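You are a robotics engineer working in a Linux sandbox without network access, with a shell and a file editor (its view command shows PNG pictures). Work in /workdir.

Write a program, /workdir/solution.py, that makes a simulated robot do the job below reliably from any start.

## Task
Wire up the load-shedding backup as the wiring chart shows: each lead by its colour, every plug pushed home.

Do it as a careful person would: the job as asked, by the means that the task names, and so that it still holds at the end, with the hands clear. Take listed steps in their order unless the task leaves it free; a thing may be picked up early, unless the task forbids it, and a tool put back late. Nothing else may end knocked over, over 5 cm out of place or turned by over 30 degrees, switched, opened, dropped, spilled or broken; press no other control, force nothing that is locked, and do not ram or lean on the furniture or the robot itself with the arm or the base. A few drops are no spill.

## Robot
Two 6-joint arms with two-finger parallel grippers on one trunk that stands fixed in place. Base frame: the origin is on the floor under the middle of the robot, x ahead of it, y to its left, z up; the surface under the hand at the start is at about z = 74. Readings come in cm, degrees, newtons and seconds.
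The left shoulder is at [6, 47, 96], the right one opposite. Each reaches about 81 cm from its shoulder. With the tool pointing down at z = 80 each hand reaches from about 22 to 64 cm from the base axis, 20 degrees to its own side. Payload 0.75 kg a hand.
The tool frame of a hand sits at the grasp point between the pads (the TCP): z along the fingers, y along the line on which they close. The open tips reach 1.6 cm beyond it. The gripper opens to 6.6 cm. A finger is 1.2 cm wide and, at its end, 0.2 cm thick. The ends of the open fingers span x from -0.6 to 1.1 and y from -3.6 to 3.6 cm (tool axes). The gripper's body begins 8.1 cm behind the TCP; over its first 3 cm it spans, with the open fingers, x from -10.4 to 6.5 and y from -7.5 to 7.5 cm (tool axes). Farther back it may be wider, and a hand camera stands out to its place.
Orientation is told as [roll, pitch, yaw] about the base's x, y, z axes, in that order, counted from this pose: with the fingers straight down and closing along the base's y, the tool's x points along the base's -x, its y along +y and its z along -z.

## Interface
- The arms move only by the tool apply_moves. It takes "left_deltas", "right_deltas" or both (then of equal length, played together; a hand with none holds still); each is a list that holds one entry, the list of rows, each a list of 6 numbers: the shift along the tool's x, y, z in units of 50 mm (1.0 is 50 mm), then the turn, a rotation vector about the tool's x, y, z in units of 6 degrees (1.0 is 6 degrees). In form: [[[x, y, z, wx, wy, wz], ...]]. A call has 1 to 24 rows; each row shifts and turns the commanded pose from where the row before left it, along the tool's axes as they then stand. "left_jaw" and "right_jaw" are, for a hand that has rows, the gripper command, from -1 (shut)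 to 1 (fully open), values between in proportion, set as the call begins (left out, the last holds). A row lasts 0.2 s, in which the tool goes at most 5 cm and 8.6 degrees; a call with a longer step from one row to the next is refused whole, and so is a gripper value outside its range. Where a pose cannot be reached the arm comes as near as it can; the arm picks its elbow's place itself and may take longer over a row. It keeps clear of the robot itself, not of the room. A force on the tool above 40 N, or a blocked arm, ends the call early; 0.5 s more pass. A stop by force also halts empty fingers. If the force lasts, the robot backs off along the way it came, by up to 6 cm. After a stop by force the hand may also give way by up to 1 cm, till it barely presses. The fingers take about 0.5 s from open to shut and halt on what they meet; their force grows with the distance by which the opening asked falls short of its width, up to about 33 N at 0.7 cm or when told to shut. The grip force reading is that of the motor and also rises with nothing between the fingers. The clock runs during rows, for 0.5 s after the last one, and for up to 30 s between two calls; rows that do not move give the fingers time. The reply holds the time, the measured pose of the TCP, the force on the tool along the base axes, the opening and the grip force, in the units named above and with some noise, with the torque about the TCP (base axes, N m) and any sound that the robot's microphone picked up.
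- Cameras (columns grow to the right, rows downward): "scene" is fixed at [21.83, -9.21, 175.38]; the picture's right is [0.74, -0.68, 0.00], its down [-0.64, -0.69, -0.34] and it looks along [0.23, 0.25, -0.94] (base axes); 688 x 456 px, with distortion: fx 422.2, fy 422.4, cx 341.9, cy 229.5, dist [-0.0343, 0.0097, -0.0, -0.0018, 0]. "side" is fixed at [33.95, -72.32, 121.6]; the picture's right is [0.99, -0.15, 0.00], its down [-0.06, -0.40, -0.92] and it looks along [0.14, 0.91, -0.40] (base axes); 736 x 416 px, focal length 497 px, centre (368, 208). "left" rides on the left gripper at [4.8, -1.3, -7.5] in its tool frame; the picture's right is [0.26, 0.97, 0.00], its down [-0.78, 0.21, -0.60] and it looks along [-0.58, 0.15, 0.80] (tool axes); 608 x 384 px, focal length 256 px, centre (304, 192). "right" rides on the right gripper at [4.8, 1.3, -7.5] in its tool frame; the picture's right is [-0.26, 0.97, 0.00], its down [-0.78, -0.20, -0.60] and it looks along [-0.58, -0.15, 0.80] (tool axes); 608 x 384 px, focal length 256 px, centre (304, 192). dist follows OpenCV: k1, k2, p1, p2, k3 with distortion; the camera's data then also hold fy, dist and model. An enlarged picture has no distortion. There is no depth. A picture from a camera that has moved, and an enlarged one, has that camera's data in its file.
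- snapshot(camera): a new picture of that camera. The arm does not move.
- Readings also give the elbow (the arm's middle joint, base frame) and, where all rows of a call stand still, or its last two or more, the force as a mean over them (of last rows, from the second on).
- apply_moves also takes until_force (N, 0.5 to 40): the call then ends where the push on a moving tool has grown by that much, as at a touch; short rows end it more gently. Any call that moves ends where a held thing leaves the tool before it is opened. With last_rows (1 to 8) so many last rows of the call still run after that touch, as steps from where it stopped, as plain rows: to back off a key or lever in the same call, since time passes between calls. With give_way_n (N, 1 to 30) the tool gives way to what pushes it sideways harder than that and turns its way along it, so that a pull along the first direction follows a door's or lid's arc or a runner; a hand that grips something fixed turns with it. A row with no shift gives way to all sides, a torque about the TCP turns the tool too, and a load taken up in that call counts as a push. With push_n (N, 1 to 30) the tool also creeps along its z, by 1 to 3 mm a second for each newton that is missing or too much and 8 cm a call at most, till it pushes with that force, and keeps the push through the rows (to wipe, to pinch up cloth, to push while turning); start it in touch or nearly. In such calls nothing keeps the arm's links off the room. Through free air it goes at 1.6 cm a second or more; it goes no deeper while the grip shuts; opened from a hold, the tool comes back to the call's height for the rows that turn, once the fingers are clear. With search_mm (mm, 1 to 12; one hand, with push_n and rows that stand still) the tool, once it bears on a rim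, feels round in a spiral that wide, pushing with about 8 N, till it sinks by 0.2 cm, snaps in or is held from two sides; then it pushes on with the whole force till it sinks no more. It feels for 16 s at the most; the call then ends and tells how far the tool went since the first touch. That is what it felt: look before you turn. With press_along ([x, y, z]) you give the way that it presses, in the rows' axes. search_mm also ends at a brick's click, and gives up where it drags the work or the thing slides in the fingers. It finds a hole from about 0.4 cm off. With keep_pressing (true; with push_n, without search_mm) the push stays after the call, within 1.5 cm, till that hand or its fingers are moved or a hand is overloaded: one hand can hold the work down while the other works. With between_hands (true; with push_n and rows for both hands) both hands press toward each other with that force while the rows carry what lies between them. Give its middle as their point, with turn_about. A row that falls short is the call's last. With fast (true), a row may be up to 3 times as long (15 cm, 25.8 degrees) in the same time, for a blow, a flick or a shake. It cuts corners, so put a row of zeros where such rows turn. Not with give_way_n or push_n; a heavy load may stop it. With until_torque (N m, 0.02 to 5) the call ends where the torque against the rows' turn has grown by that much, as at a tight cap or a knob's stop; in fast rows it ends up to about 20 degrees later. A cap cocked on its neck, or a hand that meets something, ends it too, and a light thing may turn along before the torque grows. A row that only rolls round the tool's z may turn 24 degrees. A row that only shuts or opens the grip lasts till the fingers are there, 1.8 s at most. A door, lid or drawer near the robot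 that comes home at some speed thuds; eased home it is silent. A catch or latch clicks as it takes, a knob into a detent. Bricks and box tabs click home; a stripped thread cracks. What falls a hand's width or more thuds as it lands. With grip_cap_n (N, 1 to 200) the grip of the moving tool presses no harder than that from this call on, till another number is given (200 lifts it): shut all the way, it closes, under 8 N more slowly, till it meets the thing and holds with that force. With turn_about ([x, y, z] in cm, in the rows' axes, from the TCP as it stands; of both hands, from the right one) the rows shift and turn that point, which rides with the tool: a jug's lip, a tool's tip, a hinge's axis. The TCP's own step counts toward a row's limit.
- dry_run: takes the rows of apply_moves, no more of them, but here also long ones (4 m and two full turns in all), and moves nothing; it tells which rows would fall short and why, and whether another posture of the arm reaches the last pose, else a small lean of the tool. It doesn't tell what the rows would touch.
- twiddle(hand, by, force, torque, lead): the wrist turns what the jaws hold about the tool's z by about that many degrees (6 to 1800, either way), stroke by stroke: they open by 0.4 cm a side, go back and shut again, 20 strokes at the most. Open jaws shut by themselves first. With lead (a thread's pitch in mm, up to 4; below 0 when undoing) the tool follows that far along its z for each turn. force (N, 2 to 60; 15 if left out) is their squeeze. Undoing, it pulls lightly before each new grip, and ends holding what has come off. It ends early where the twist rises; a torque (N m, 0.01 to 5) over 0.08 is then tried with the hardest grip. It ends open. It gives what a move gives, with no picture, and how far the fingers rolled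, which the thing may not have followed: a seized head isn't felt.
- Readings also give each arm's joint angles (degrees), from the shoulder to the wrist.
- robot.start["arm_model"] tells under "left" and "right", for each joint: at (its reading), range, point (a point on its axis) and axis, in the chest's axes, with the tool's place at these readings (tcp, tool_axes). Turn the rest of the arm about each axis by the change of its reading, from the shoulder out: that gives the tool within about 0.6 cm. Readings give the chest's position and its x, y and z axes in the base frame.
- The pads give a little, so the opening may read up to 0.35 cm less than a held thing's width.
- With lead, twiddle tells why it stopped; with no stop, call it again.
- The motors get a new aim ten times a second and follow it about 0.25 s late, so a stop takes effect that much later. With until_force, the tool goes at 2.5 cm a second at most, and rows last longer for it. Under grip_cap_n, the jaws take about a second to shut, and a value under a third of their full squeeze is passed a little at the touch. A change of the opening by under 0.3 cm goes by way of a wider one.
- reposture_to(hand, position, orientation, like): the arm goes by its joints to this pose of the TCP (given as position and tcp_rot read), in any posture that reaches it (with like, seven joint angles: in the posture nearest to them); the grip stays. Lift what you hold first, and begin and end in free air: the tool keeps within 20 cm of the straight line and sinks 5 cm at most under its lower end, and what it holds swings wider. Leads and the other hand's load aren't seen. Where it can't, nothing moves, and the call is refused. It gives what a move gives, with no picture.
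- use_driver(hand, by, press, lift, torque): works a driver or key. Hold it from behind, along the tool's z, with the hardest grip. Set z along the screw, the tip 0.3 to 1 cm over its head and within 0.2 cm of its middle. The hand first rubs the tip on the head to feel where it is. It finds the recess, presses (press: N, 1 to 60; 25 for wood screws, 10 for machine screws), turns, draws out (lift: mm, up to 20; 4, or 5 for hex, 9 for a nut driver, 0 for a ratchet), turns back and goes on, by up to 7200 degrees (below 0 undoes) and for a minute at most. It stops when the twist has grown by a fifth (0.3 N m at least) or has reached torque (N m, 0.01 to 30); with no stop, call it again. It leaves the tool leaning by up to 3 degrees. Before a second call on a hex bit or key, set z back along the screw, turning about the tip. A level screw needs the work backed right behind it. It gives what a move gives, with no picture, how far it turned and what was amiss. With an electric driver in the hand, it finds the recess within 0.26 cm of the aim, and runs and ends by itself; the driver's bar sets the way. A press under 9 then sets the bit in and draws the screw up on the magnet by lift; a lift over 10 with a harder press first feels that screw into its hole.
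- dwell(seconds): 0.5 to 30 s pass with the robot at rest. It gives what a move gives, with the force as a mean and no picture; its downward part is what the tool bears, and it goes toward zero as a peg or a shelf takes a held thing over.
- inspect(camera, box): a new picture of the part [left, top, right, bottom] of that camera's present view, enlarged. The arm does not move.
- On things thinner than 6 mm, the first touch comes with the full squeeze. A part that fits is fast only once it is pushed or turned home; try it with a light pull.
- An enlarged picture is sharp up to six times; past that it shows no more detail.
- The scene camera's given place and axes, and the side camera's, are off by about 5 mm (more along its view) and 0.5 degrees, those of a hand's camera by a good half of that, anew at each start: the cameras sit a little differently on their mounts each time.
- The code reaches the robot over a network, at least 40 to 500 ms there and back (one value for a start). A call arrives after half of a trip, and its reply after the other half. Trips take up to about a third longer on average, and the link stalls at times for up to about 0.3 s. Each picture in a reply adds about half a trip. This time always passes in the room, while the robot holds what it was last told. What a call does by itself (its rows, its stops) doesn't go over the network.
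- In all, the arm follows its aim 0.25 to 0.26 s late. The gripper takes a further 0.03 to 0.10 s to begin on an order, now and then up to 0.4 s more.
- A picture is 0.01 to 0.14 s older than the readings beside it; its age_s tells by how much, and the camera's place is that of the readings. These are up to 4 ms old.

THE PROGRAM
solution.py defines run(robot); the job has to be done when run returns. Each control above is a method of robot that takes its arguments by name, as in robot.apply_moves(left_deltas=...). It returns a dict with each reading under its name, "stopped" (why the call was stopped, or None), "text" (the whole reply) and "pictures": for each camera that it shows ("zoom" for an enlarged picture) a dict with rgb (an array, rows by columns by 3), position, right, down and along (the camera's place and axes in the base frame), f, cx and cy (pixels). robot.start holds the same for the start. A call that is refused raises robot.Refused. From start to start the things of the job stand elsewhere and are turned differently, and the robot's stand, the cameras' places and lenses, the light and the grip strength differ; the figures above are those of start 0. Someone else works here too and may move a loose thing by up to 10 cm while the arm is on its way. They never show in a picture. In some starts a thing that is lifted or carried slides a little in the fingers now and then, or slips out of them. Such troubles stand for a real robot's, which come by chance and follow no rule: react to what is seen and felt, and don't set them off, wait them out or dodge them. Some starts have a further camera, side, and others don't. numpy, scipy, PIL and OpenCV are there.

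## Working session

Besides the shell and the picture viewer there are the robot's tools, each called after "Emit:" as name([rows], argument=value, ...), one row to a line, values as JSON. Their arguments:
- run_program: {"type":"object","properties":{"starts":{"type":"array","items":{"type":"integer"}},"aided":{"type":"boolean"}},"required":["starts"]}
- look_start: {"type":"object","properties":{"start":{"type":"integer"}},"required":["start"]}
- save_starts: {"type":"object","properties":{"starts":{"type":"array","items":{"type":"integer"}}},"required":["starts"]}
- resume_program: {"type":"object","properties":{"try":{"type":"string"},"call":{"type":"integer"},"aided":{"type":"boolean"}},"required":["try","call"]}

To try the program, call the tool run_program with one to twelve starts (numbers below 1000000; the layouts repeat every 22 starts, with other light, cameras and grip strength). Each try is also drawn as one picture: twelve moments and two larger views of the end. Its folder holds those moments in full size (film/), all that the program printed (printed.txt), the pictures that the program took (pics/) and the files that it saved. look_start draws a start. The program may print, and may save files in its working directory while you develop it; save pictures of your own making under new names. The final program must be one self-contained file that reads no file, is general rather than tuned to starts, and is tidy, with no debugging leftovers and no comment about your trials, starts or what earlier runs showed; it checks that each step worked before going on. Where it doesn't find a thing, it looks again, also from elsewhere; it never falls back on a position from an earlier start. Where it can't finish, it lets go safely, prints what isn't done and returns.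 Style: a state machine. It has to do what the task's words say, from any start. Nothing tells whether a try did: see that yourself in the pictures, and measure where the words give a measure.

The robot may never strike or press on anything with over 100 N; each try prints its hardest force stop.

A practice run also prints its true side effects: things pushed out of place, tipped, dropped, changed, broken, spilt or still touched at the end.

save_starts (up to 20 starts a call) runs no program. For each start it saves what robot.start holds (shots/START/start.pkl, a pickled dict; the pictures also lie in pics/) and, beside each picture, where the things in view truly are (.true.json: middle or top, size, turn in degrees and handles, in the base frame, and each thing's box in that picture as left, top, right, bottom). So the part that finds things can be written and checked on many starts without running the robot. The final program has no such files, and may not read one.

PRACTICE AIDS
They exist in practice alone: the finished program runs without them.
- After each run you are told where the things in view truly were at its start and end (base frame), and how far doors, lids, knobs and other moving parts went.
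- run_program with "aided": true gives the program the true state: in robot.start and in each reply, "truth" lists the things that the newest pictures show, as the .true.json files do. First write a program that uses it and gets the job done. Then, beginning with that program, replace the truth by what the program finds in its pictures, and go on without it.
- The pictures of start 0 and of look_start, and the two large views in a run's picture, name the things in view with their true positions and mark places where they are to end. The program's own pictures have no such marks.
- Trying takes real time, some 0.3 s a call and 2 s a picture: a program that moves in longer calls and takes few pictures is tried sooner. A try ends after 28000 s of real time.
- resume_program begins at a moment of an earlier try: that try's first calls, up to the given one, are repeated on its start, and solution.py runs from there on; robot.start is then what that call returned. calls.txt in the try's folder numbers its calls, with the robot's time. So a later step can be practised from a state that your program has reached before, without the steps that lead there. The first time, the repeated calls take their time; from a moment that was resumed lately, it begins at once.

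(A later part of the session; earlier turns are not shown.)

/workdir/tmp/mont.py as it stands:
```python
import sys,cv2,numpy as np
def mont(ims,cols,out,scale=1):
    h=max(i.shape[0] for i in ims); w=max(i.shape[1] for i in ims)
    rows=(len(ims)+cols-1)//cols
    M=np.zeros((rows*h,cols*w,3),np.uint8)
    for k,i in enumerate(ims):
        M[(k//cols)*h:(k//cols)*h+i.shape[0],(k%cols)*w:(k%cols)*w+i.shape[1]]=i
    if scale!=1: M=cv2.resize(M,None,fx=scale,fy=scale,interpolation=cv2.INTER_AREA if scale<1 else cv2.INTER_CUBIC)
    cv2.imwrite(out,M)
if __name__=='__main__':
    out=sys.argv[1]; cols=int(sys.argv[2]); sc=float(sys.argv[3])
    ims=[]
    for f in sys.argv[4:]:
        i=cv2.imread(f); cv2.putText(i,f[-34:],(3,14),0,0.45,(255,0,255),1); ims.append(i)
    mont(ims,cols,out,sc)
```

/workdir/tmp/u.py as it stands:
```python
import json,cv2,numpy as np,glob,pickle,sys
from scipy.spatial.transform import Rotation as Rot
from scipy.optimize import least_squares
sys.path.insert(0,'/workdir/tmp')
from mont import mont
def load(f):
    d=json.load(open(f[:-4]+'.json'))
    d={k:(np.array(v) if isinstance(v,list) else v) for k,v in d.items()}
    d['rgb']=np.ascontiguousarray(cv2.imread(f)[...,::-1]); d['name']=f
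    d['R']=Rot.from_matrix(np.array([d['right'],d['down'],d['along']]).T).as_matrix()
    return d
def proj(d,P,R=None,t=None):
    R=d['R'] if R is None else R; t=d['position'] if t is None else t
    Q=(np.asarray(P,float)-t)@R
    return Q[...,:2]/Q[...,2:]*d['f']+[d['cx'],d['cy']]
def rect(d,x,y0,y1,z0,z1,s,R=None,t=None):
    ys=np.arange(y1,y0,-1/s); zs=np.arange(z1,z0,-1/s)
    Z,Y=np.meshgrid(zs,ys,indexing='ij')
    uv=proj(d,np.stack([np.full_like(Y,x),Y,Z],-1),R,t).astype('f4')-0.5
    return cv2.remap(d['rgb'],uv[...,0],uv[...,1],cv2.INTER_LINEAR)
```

```bash
cd /workdir && cat tmp/S.py; python3 tmp/mont.py tmp/m.jpg 2 1.0 runs/025_start0/dbg/{104,105,108,109}.jpg
```

```text
import sys,time,glob,pickle
sys.path.insert(0,'/workdir/tmp')
from u import mont,load,least_squares
exec(compile(''.join(open(f).read() for f in sorted(glob.glob('/workdir/src/[a-z]_*.py'))),'all','exec'))
np.set_printoptions(suppress=True,linewidth=200,precision=2,floatmode='fixed',sign=' ')
KIND={(1.2,1.2):'barrel',(1.7,1.0):'usb-a',(1.5,1.3):'network',(1.4,0.9):'usb-c'}
def draw(view,shape,pose,txt='',im=None,col=(255,0,255)):
    im=np.ascontiguousarray(view.rgb[...,::-1]) if im is None else im
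    O=Outline(view,shape,0)
    for part in (shape.body,shape.boot):
        cv2.polylines(im,[(O._hull(part,pose)[1]*16).round().astype(np.int32)],True,col,1,cv2.LINE_AA,4)
    w,h={'network':(1.17,.8),'usb-a':(1.2,.45),'usb-c':(.84,.26),'barrel':(.55,.55)}[shape.kind]
    q=view.project(pose(np.array([[shape.nose,a*w/2,b*h/2] for a,b in((-1,-1),(-1,1),(1,1),(1,-1))])))
    cv2.polylines(im,[(q*16).round().astype(np.int32)],True,(255,255,0),1,cv2.LINE_AA,4)
    cv2.putText(im,txt,(3,14),0,0.5,(255,0,255),1)
    return im
def logview(e,corrected=True):
    v=View.__new__(View); v.rgb=cv2.imdecode(e['rgb'],1); v.f=e['f']; v.centre=e['c']
    v.pose=v.read=Pose(e['R2'],e['p2']) if corrected and 'R2' in e else Pose(e['R'],e['p']); return v
def maskim(sc):
    im=np.zeros_like(sc.view.rgb); im[sc.dark]=50
    for c,v in dict(white=(255,255,255),blue=(255,80,0),red=(0,0,255),yellow=(0,255,255),green=(0,200,0)).items(): im[sc.masks[c]>0]=v
    return im
def getlog(d): return pickle.load(open(glob.glob(f'/workdir/runs/{d}/log.pkl')[0],'rb'))
```

View /workdir/tmp/m.jpg

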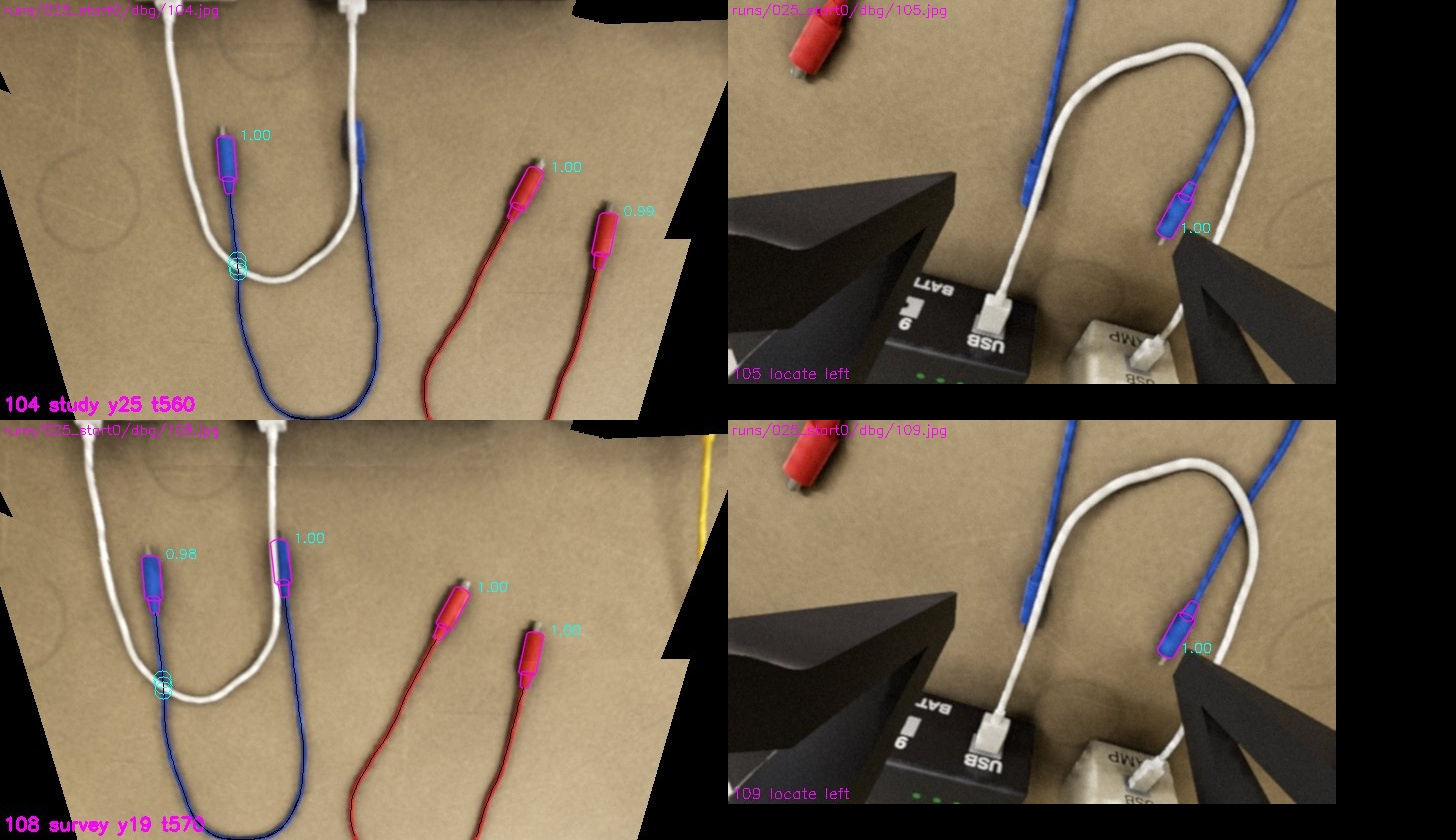

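```bash
cd /workdir && cat runs/025_start4/trace.txt | grep -v -E "^   (bear|hold|close|gap|miss)" | cut -c1-190 | head -120
```

```text
-- find_row t 0.0 pic 0
-- survey t 18.5 pic 6
== green -> PHONE LAN at [-21.5 -15.8] h -30 t 46.6 call 34 cord 8 under  pic 18
   ENTANGLED True pic 19
-- unthread t 50.5 pic 19
   cord ('[-0.00 0.16]', 'clutter 0.00') behind 4.6 pic 20
 pinch right -8 at [-24.2 -14.1 0.2] h -28 sc 1.00 behind 4.6 SHIFT to [-14.1 -13.0] h 0 pic 20
   width 0.3
== green -> PHONE LAN at [-15.7 -13.1] h 12 t 81.9 call 53 cord 12 under  pic 23
 pick right -28 at [-15.2 -12.9 0.2] h 11 sc 1.00   pic 24
Setback: the right arm was stopped in row 1 (right hand): the force on the tool passed its limit at 40 N (the readings are from after the stop); the commanded pose is now the measured one.
-- recover t 99.2 pic 25
== green -> PHONE LAN at [-15.6 -13.2] h 11 t 107.5 call 69 cord 12 under  pic 28
 pick right -28 at [-15.2 -12.9 0.2] h 11 sc 1.00   pic 29
   press (20, 6) from [-0.22 -0.02 -0.02] went [1.69 0.02 -0.09] SNAP 6s q45 [-28.3  19.2]  
== green -> ROUTER LAN at [-14.6 -8.7] h 68 t 161.6 call 101 cord 22 under  pic 39
 pick right -28 at [-14.5 -8.4 0.3] h 68 sc 1.00   pic 40
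   press (20, 6) from [-0.21 0.13 0.01] went [0.27 0.81 -0.02] no 18s q45 [-38.3  28.8]  
Setback: the green plug does not go into ROUTER LAN.
-- recover t 217.3 pic 45
-- survey t 228.8 pic 45
== green -> ROUTER LAN at [-12.1 -9.6] h 66 t 238.5 call 137 cord 25 under  pic 51
 pick right -28 at [-12.3 -9.4 0.4] h 66 sc 1.00   pic 52
   press (20, 6) from [-0.24 0.12 -0.02] went [0.26 0.97 -0.06] no 18s q45 [-37.2  28.3]  
Setback: the green plug does not go into ROUTER LAN.
-- recover t 294.8 pic 57
-- survey t 305.4 pic 57
== green -> ROUTER LAN at [-10.0 -10.5] h 59 t 315.4 call 172 cord 25 under  pic 63
-- unthread t 315.4 pic 63
   cord ('[0.00 0.00]', 'clutter 0.00') behind 4.6 pic 64
 pinch right -8 at [-11.6 -13.2 0.2] h 62 sc 0.99 behind 4.6 SHIFT to [-12.6 -6.0] h 0 pic 64
   width 0.3
== white -> LAMP USB at [-5.1 22.9] h -10 t 361.8 call 197 cord 24 under [(22, 'blue')] pic 70
 pick left -28 at [-5.2 22.1 0.5] h -11 sc 0.99   pic 71
   press (20, 6) from [-0.17 0.06 0.01] went [0.84 -0.13 -0.04] SNAP 6s q45 [-19.6  19.8]  
== white -> BATTERY USB at [-7.7 13.0] h -18 t 415.7 call 228 cord 25 under [(15, 'red'), (17, 'blue')] pic 81
-- unthread t 415.7 pic 81
   cord None behind 19.8 pic 82
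Setback: the white cord is not where it was seen.
-- recover t 421.4 pic 82
== white -> BATTERY USB at [-7.8 13.0] h -18 t 427.8 call 235 cord 25 under [(15, 'red'), (17, 'blue')] pic 85
-- unthread t 427.8 pic 85
   cord None behind 19.8 pic 86
Setback: the white cord is not where it was seen.
-- recover t 433.4 pic 86
== white -> BATTERY USB at [-7.8 13.0] h -18 t 439.7 call 242 cord 25 under [(15, 'red'), (17, 'blue')] pic 89
-- unthread t 439.7 pic 89
   cord None behind 19.8 pic 90
Setback: the white cord is not where it was seen.
-- recover t 445.4 pic 90
== white -> BATTERY USB at [-7.8 13.0] h -18 t 451.9 call 249 cord 25 under [(15, 'red'), (17, 'blue')] pic 93
-- unthread t 451.9 pic 93
   cord None behind 19.8 pic 94
Setback: the white cord is not where it was seen.
-- recover t 457.4 pic 94
== white -> BATTERY USB at [-7.8 13.0] h -18 t 463.4 call 255 cord 25 under [(14, 'red'), (15, 'red'), (17, 'blue')] pic 97
-- unthread t 463.4 pic 97
   cord None behind 19.8 pic 98
Setback: the white cord is not where it was seen.
-- recover t 468.9 pic 98
== yellow -> FIBRE LAN at [-7.7 -24.9] h -29 t 478.3 call 264 cord 25 under [(13, 'green'), (14, 'green')] pic 101
 pick right -28 at [-7.9 -24.8 0.6] h -29 sc 1.00   pic 102
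   press (20, 6) from [-0.07 0.05 0.08] went [1.30 -0.01 -0.04] SNAP 5s q45 [-30.8  57.4]  
== yellow -> ROUTER WAN at [-11.2 -30.2] h -65 t 533.4 call 296 cord 25 under  pic 112
 pick right -28 at [-11.2 -30.1 0.7] h -65 sc 0.97   pic 113
   press (20, 6) from [-0.19 0.01 -0.07] went [1.42 0.03 0.13] SNAP 7s q45 [-34.4  36. ]  
== blue -> FIBRE 9 V at [-7.2 18.1] h -18 t 590.8 call 331 cord 25 under  pic 123
 pick left -28 at [-7.0 18.2 0.4] h -17 sc 1.00   pic 124
   press (20, 6) from [-0.00 -0.03 -0.08] went [0.87 -0.04 -0.13] SNAP 3s q45 [-23.2  61.6]  
== blue -> BATTERY 9 V at [-5.6 27.2] h 16 t 641.2 call 362 cord 25 under [(17, 'white')] pic 134
 pick left -28 at [-5.2 27.4 0.1] h 17 sc 1.00   pic 135
   press (20, 6) from [-0.31 -0.02 -0.02] went [1.25 -0.03 -0.10] SNAP 4s q45 [-26.2  35.9]  
== red -> ROUTER 12 V at [-14.4 8.4] h 7 t 692.9 call 395 cord 14 under [(4, 'blue')] pic 145
   ENTANGLED True pic 146
-- unthread t 700.6 pic 146
   cord ('[0.00 0.16]', 'clutter 0.00') behind 7.0 pic 147
 pinch left -8 at [-20.0 8.2 0.2] h 3 sc 1.00 behind 7.0 SHIFT to [-15.6 2.0] h 0 pic 147
   width 0.33
== red -> ROUTER 12 V at [-16.9 1.9] h -1 t 737.3 call 416 cord 12 under  pic 150
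 pick right -28 at [-16.6 1.9 0.2] h -1 sc 1.00   pic 151
   press (20, 6) from [-0.20 -0.12 0.04] went [1.14 0.13 -0.05] SNAP 4s q45 [-32.5  42.3]  
== red -> BATTERY 12 V at [-12.2 14.8] h 63 t 794.8 call 451 cord 22 under [(11, 'blue')] pic 161
 pick left -28 at [-12.1 15.1 0.3] h 62 sc 1.00   pic 162
   press (20, 6) from [-0.21 -0.04 -0.07] went [1.09 -0.05 -0.02] SNAP 4s q45 [-25.8  43.3]  
== green -> ROUTER LAN at [-15.4 -8.8] h 46 t 850.9 call 486 cord 25 under [(7, 'yellow'), (8, 'yellow')] pic 172
 pick right -24 at [-15.6 -8.7 0.3] h 46 sc 1.00   pic 173
   press (20, 6) from [-0.19 0.01 0.15] went [1.64 -0.09 -0.22] SNAP 16s q45 [-21.6  34.6]  
== white -> BATTERY USB at [-5.6 11.7] h -51 t 914.8 call 520 cord 25 under  pic 183
-- unthread t 914.8 pic 183
   cord ('[0.00 0.00]', 'clutter 0.00') behind 4.6 pic 184
 pinch left -8 at [-7.4 14.2 0.2] h -53 sc 0.85 behind 4.6 SHIFT to [-6.6 23.0] h 0 pic 184
   width 0.3
== white -> BATTERY USB at [-7.5 22.9] h -16 t 948.6 call 538 cord 25 under  pic 187
 pick left -24 at [-7.7 22.7 0.6] h -16 sc 0.99   pic 188
   press (20, 6) from [-0.24 -0.04 -0.02] went [1.06 -0.06 0.02] SNAP 6s q45 [-20.5  32.8]  
-- check t 995.5 pic 195
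-- finish t 1017.5 pic 210
END t 1020.6 pics 210 cpu 60 home 10
```

```bash
cd /workdir && python3 tmp/mont.py tmp/m.jpg 3 0.85 runs/025_start4/dbg/0{18,19,24,25,39,40,41,43,44,45,81,82}.jpg; sed -n 9,45p runs/025_start4/trace.txt | cut -c1-170
```

```text
== green -> PHONE LAN at [-15.7 -13.1] h 12 t 81.9 call 53 cord 12 under  pic 23
 pick right -28 at [-15.2 -12.9 0.2] h 11 sc 1.00   pic 24
   close s1.00 [0.46 -0.10 -0.27] [-2.5 -1.0 -1.2] pic 25
   miss pick [0.06 0.05 -0.56 -0.00 0.00 0.00] at [-15.1 -13.0 1.7] rows 4 call 63 q [ 54.1  34.5   0.  108.8 -56.9  25.   88.4] | stops so far: 1, the hardest at 40 N st
Setback: the right arm was stopped in row 1 (right hand): the force on the tool passed its limit at 40 N (the readings are from after the stop); the commanded pose is now
-- recover t 99.2 pic 25
== green -> PHONE LAN at [-15.6 -13.2] h 11 t 107.5 call 69 cord 12 under  pic 28
 pick right -28 at [-15.2 -12.9 0.2] h 11 sc 1.00   pic 29
   close s1.00 [0.50 -0.14 -0.29] [-2.3 -1.5 -1.0] pic 30
   bear n39 [-0.20 -0.26 0.09] pic 31
   hold s0.98 [-0.15 -0.06 -0.07] pitch -0 nose [-3.98 0.36 0.35] [0.4 -0.1 0.3] pic 32
   bear n14 [-0.04 0.06 -0.00] pic 33
   hold s0.98 [-0.17 -0.06 -0.07] pitch 0 nose [-1.35 -0.06 0.08] [-0.1 -0.1 -0.2] pic 34
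   press (20, 6) from [-0.22 -0.02 -0.02] went [1.69 0.02 -0.09] SNAP 6s q45 [-28.3  19.2]  
   gap PHONE LAN -0.01 n34 s1.00 pic 36
== green -> ROUTER LAN at [-14.6 -8.7] h 68 t 161.6 call 101 cord 22 under  pic 39
 pick right -28 at [-14.5 -8.4 0.3] h 68 sc 1.00   pic 40
   close s1.00 [-0.00 -0.00 -0.17] [-2.5 -2.0 -0.3] pic 41
   bear n35 [-0.10 -0.01 -0.05] pic 42
   hold s0.98 [-0.04 -0.04 0.01] pitch -0 nose [-3.72 -0.28 0.55] [-0.6 -0.2 0.5] pic 43
   bear n24 [-0.01 0.03 0.00] pic 44
   hold s0.98 [-0.09 -0.04 0.03] pitch 0 nose [-1.37 0.18 0.01] [0.5 0.6 -0.0] pic 45
   press (20, 6) from [-0.21 0.13 0.01] went [0.27 0.81 -0.02] no 18s q45 [-38.3  28.8]  
Setback: the green plug does not go into ROUTER LAN.
-- recover t 217.3 pic 45
-- survey t 228.8 pic 45
== green -> ROUTER LAN at [-12.1 -9.6] h 66 t 238.5 call 137 cord 25 under  pic 51
 pick right -28 at [-12.3 -9.4 0.4] h 66 sc 1.00   pic 52
   close s1.00 [-0.05 -0.03 -0.06] [-2.4 -1.0 -0.6] pic 53
   bear n41 [-0.12 0.07 -0.05] pic 54
   hold s0.94 [-0.10 -0.04 -0.18] pitch -1 nose [-3.10 0.45 2.04] [-0.2 -0.9 0.6] pic 55
   bear n24 [-0.02 0.01 -0.03] pic 56
   hold s0.94 [-0.14 -0.04 -0.16] pitch -0 nose [-1.31 0.01 -0.14] [0.4 0.5 -0.2] pic 57
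   press (20, 6) from [-0.24 0.12 -0.02] went [0.26 0.97 -0.06] no 18s q45 [-37.2  28.3]  
Setback: the green plug does not go into ROUTER LAN.
-- recover t 294.8 pic 57
   miss recover [-1.34 -0.78 -2.75 0.01 0.01 -0.00] at [-11.1 -9.0 5.7] rows 24 call 162 q [ 46.8  46.    0.   69.6  -5.3  65.5 -21.9] | stops so far: 1, the hardest at 4
```

View /workdir/tmp/m.jpg

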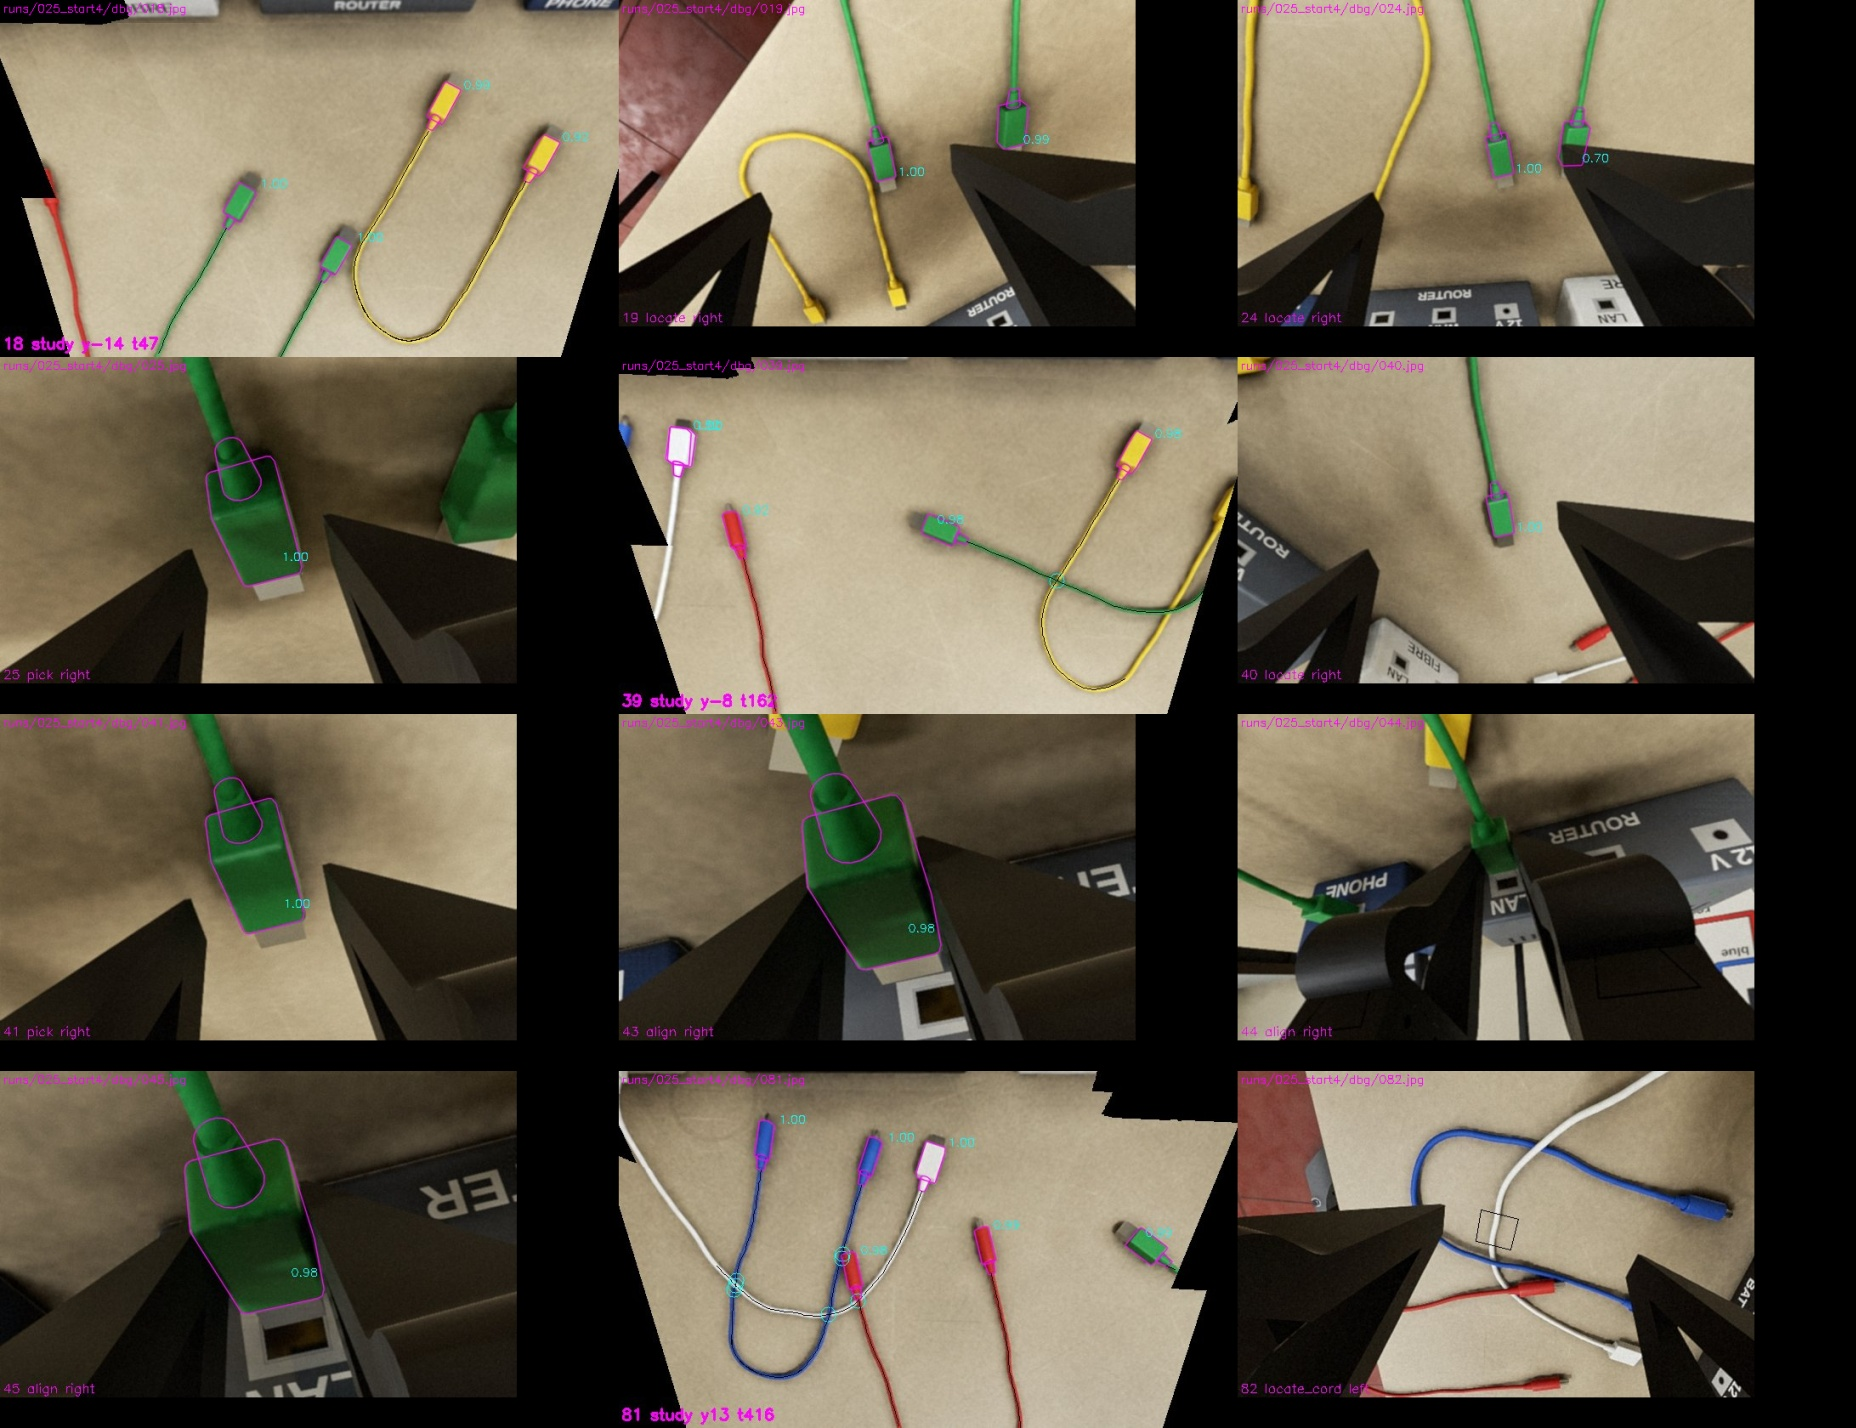

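```bash
cd /workdir && cat runs/025_start6/trace.txt | grep -v -E "^   (bear|hold|close|gap|miss|press)|recover" | cut -c1-150 | head -150
```

```text
-- find_row t 0.0 pic 0
-- survey t 24.1 pic 7
== blue -> FIBRE 9 V at [-8.3 34.9] h -22 t 51.4 call 37 cord 25 under  pic 19
 pick left -20 at [-7.5 34.8 0.5] h -22 sc 1.00   pic 20
== blue -> BATTERY 9 V at [-8.7 32.1] h 64 t 115.8 call 75 cord 25 under  pic 33
 pick left -28 at [-8.7 32.2 0.2] h 63 sc 1.00   pic 34
== white -> LAMP USB at [-8.7 22.3] h -9 t 173.7 call 106 cord 25 under  pic 44
 pick left -28 at [-8.6 22.3 0.4] h -9 sc 1.00   pic 45
== white -> BATTERY USB at [-10.1 13.5] h -47 t 228.4 call 138 cord 25 under [(6, 'blue'), (7, 'blue')] pic 55
 pick left -24 at [-10.1 13.5 0.5] h -48 sc 0.95   pic 56
== yellow -> FIBRE LAN at [-18.7 -25.6] h 32 t 285.8 call 173 cord 11 under  pic 66
 pick right -8 at [-19.0 -25.6 0.5] h 32 sc 1.00  SHIFT to [-11.1 -28.0] h 0 pic 67
== yellow -> FIBRE LAN at [-12.1 -27.8] h -9 t 320.0 call 191 cord 16 under  pic 71
 pick right -44 at [-12.8 -28.0 0.8] h -9 sc 0.99   pic 72
== yellow -> ROUTER WAN at [-13.8 -30.5] h -68 t 376.9 call 223 cord 19 under  pic 82
 pick right -28 at [-13.9 -30.6 0.6] h -69 sc 0.96   pic 83
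== green -> PHONE LAN at [-15.5 -8.7] h 17 t 432.8 call 254 cord 13 under [(5, 'yellow')] pic 93
 pick right -28 at [-15.6 -8.7 0.4] h 17 sc 1.00   pic 94
   !! carry ['pop'] call 264
-- check t 481.7 pic 101
The yellow plug is not home in FIBRE LAN.
-- survey t 507.9 pic 113
== green -> ROUTER LAN at [-18.7 -2.3] h 97 t 526.7 call 314 cord 25 under [(4, 'red'), (19, 'yellow'), (20, 'yellow')] pic 119
-- unthread t 526.7 pic 119
   cord ('[0.00 0.40]', 'clutter 0.00') behind 5.4 pic 120
 pinch right -8 at [-18.6 -6.3 0.2] h 94 sc 0.82 behind 5.4 SHIFT to [-9.6 -7.4] h 0 pic 120
   width 0.28
-- survey t 566.3 pic 123
== green -> ROUTER LAN at [-11.3 -5.8] h 55 t 576.2 call 339 cord 24 under [(4, 'red'), (5, 'red'), (17, 'yellow'), (18, 'yellow'), (19, 'yellow')] pi
-- unthread t 576.2 pic 126
   cord ('[0.00 0.48]', 'clutter 0.00') behind 7.8 pic 127
 pinch right -8 at [-15.2 -11.0 0.2] h 70 sc 0.93 behind 7.8 SHIFT to [-8.2 -18.4] h 25 pic 127
   width 0.31
== green -> ROUTER LAN at [-3.7 -15.9] h 12 t 616.5 call 358 cord 25 under [(19, 'yellow'), (20, 'yellow'), (21, 'yellow'), (22, 'yellow')] pic 130
-- unthread t 616.5 pic 130
   cord ('[0.00 0.08]', 'clutter 0.00') behind 4.6 pic 131
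 pinch right -8 at [-6.8 -16.6 0.2] h 10 sc 1.00 behind 4.6 SHIFT to [-14.1 -12.0] h 0 pic 131
   width 0.39
== green -> ROUTER LAN at [-15.1 -10.2] h 2 t 654.6 call 378 cord 25 under [(23, 'yellow'), (24, 'yellow')] pic 134
 pick right -28 at [-15.4 -10.1 1.1] h 4 sc 0.82   pic 135
   width 1.71
Setback: the fingers shut to 1.71 cm, not on the green lead.
== green -> ROUTER LAN at [-15.1 -10.1] h 3 t 679.8 call 393 cord 25 under [(23, 'yellow'), (24, 'yellow')] pic 139
 pick right -28 at [-15.2 -10.0 1.2] h 5 sc 0.82   pic 140
   width 1.71
Setback: the fingers shut to 1.71 cm, not on the green lead.
== green -> ROUTER LAN at [-15.0 -10.0] h 4 t 704.9 call 408 cord 25 under [(23, 'yellow'), (24, 'yellow')] pic 144
-- unthread t 704.9 pic 144
   cord ('[0.00 0.00]', 'clutter 0.00') behind 4.6 pic 145
 pinch right -8 at [-18.2 -10.4 0.2] h 17 sc 0.79 behind 4.6 SHIFT to [-11.2 -2.4] h 25 pic 145
   width 0.22
== yellow -> FIBRE LAN at [-2.6 -12.5] h 1 t 741.2 call 426 cord 24 under [(28, 'green')] pic 148
 pick right -44 at [-3.1 -12.3 1.0] h 2 sc 1.00   pic 149
== red -> ROUTER 12 V at [-2.4 -4.4] h 6 t 796.0 call 458 cord 4 under  pic 159
-- unthread t 796.0 pic 159
Setback: the red cord lies free nowhere within reach.
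== red -> ROUTER 12 V at [-2.5 -4.4] h 7 t 800.6 call 462 cord 4 under  pic 162
-- unthread t 800.6 pic 162
Setback: the red cord lies free nowhere within reach.
== red -> ROUTER 12 V at [-2.5 -4.5] h 7 t 805.2 call 466 cord 4 under  pic 165
-- unthread t 805.2 pic 165
Setback: the red cord lies free nowhere within reach.
== red -> ROUTER 12 V at [-2.5 -4.5] h 7 t 809.8 call 470 cord 3 under  pic 168
-- unthread t 809.8 pic 168
Setback: the red cord lies free nowhere within reach.
== red -> ROUTER 12 V at [-2.4 -4.4] h 7 t 814.4 call 474 cord 4 under  pic 171
-- unthread t 814.4 pic 171
Setback: the red cord lies free nowhere within reach.
== green -> ROUTER LAN at [-11.6 -5.4] h 74 t 819.2 call 478 cord 25 under  pic 174
   ENTANGLED True pic 175
-- unthread t 823.4 pic 175
   cord ('[0.00 0.64]', 'clutter 0.00') behind 6.2 pic 176
 pinch right -8 at [-13.2 -9.9 0.2] h 81 sc 0.94 behind 6.2 SHIFT to [-5.1 -10.4] h 0 pic 176
   width 0.06
Setback: the fingers shut to 0.06 cm, not on the green lead.
== green -> ROUTER LAN at [-11.5 -5.6] h 77 t 849.8 call 496 cord 25 under  pic 179
   ENTANGLED True pic 180
-- unthread t 854.0 pic 180
   cord ('[0.00 1.12]', 'clutter 0.00') behind 5.4 pic 181
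 pinch right -8 at [-13.2 -9.4 0.2] h 77 sc 0.94 behind 5.4 SHIFT to [-5.1 -11.0] h 0 pic 181
   width 0.06
Setback: the fingers shut to 0.06 cm, not on the green lead.
== green -> ROUTER LAN at [-11.5 -5.7] h 76 t 881.5 call 515 cord 25 under  pic 184
-- unthread t 881.5 pic 184
   cord ('[0.00 1.12]', 'clutter 0.00') behind 5.4 pic 185
 pinch right -8 at [-13.3 -9.4 0.2] h 81 sc 1.00 behind 5.4 SHIFT to [-5.1 -11.0] h 0 pic 185
   width 0.06
Setback: the fingers shut to 0.06 cm, not on the green lead.
== green -> ROUTER LAN at [-11.8 -5.6] h 80 t 910.5 call 530 cord 25 under  pic 188
   ENTANGLED True pic 189
-- unthread t 914.7 pic 189
   cord ('[0.00 1.12]', 'clutter 0.00') behind 5.4 pic 190
 pinch right -8 at [-13.3 -9.4 0.2] h 83 sc 0.95 behind 5.4 SHIFT to [-5.1 -10.0] h 0 pic 190
   width 0.03
Setback: the fingers shut to 0.03 cm, not on the green lead.
== green -> ROUTER LAN at [-12.0 -5.6] h 82 t 941.9 call 548 cord 25 under  pic 193
   ENTANGLED True pic 194
-- unthread t 946.6 pic 194
   cord ('[0.00 1.12]', 'clutter 0.00') behind 5.4 pic 195
 pinch right -8 at [-13.5 -9.5 0.2] h 84 sc 0.97 behind 5.4 SHIFT to [-5.1 -11.0] h 0 pic 195
   width 0.03
Setback: the fingers shut to 0.03 cm, not on the green lead.
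== red -> ROUTER 12 V at [-1.9 -4.8] h 8 t 973.9 call 566 cord 5 under  pic 198
-- unthread t 973.9 pic 198
Setback: the red cord lies free nowhere within reach.
== red -> ROUTER 12 V at [-2.1 -4.8] h 7 t 978.5 call 570 cord 4 under  pic 201
-- unthread t 978.5 pic 201
Setback: the red cord lies free nowhere within reach.
== red -> ROUTER 12 V at [-2.0 -4.8] h 6 t 983.2 call 574 cord 5 under  pic 204
-- unthread t 983.2 pic 204
Setback: the red cord lies free nowhere within reach.
== red -> ROUTER 12 V at [-2.1 -4.8] h 7 t 987.8 call 578 cord 4 under  pic 207
-- unthread t 987.8 pic 207
Setback: the red cord lies free nowhere within reach.
== red -> ROUTER 12 V at [-2.1 -4.8] h 7 t 992.5 call 582 cord 5 under  pic 210
-- unthread t 992.5 pic 210
Setback: the red cord lies free nowhere within reach.
== green -> ROUTER LAN at [-12.0 -5.6] h 83 t 997.4 call 586 cord 25 under  pic 213
-- unthread t 997.4 pic 213
   cord ('[0.00 1.04]', 'clutter 0.00') behind 5.4 pic 214
 pinch right -8 at [-13.4 -9.4 0.2] h 79 sc 0.97 behind 5.4 SHIFT to [-5.1 -10.0] h 0 pic 214
   width 0.03
Setback: the fingers shut to 0.03 cm, not on the green lead.
== green -> ROUTER LAN at [-11.7 -5.7] h 79 t 1027.1 call 602 cord 25 under  pic 217
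   ENTANGLED True pic 218
-- unthread t 1031.4 pic 218
   cord ('[0.00 1.12]', 'clutter 0.00') behind 5.4 pic 219
 pinch right -8 at [-13.3 -9.5 0.2] h 83 sc 0.94 behind 5.4 SHIFT to [-5.1 -10.0] h 0 pic 219
   width 0.11
== green -> ROUTER LAN at [-6.3 -11.0] h 21 t 1067.5 call 624 cord 25 under  pic 222
 pick right -28 at [-6.7 -10.6 0.7] h 21 sc 1.00   pic 223
== red -> ROUTER 12 V at [-2.2 -4.5] h 7 t 1122.7 call 655 cord 25 under [(13, 'yellow'), (14, 'yellow'), (15, 'yellow')] pic 233
-- unthread t 1122.7 pic 233
   cord ('[0.00 -0.08]', 'clutter 0.15') behind 17.4 pic 234
 pinch left -16 at [-17.6 -7.8 0.2] h -14 sc 1.00 behind 17.4 SHIFT to [-5.1 -10.0] h 0 pic 234
   width 0.31
== red -> BATTERY 12 V at [-9.6 4.6] h 17 t 1181.2 call 680 cord 25 under  pic 240
 pick left -28 at [-9.3 4.6 0.1] h 17 sc 1.00   pic 241
== red -> ROUTER 12 V at [-6.9 -7.7] h -8 t 1239.6 call 714 cord 25 under  pic 251
 pick right -28 at [-7.0 -7.7 0.1] h -7 sc 1.00   pic 252
-- check t 1285.8 pic 259
-- finish t 1314.5 pic 274
END t 1318.5 pics 274 cpu 73 home 10
```

```bash
cd /workdir && python3 tmp/mont.py tmp/m.jpg 3 0.85 runs/025_start6/dbg/{018,055,066,082,093,094,119,126,130,134,135,136,148,159,174}.jpg
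```

```text
(no output)
```

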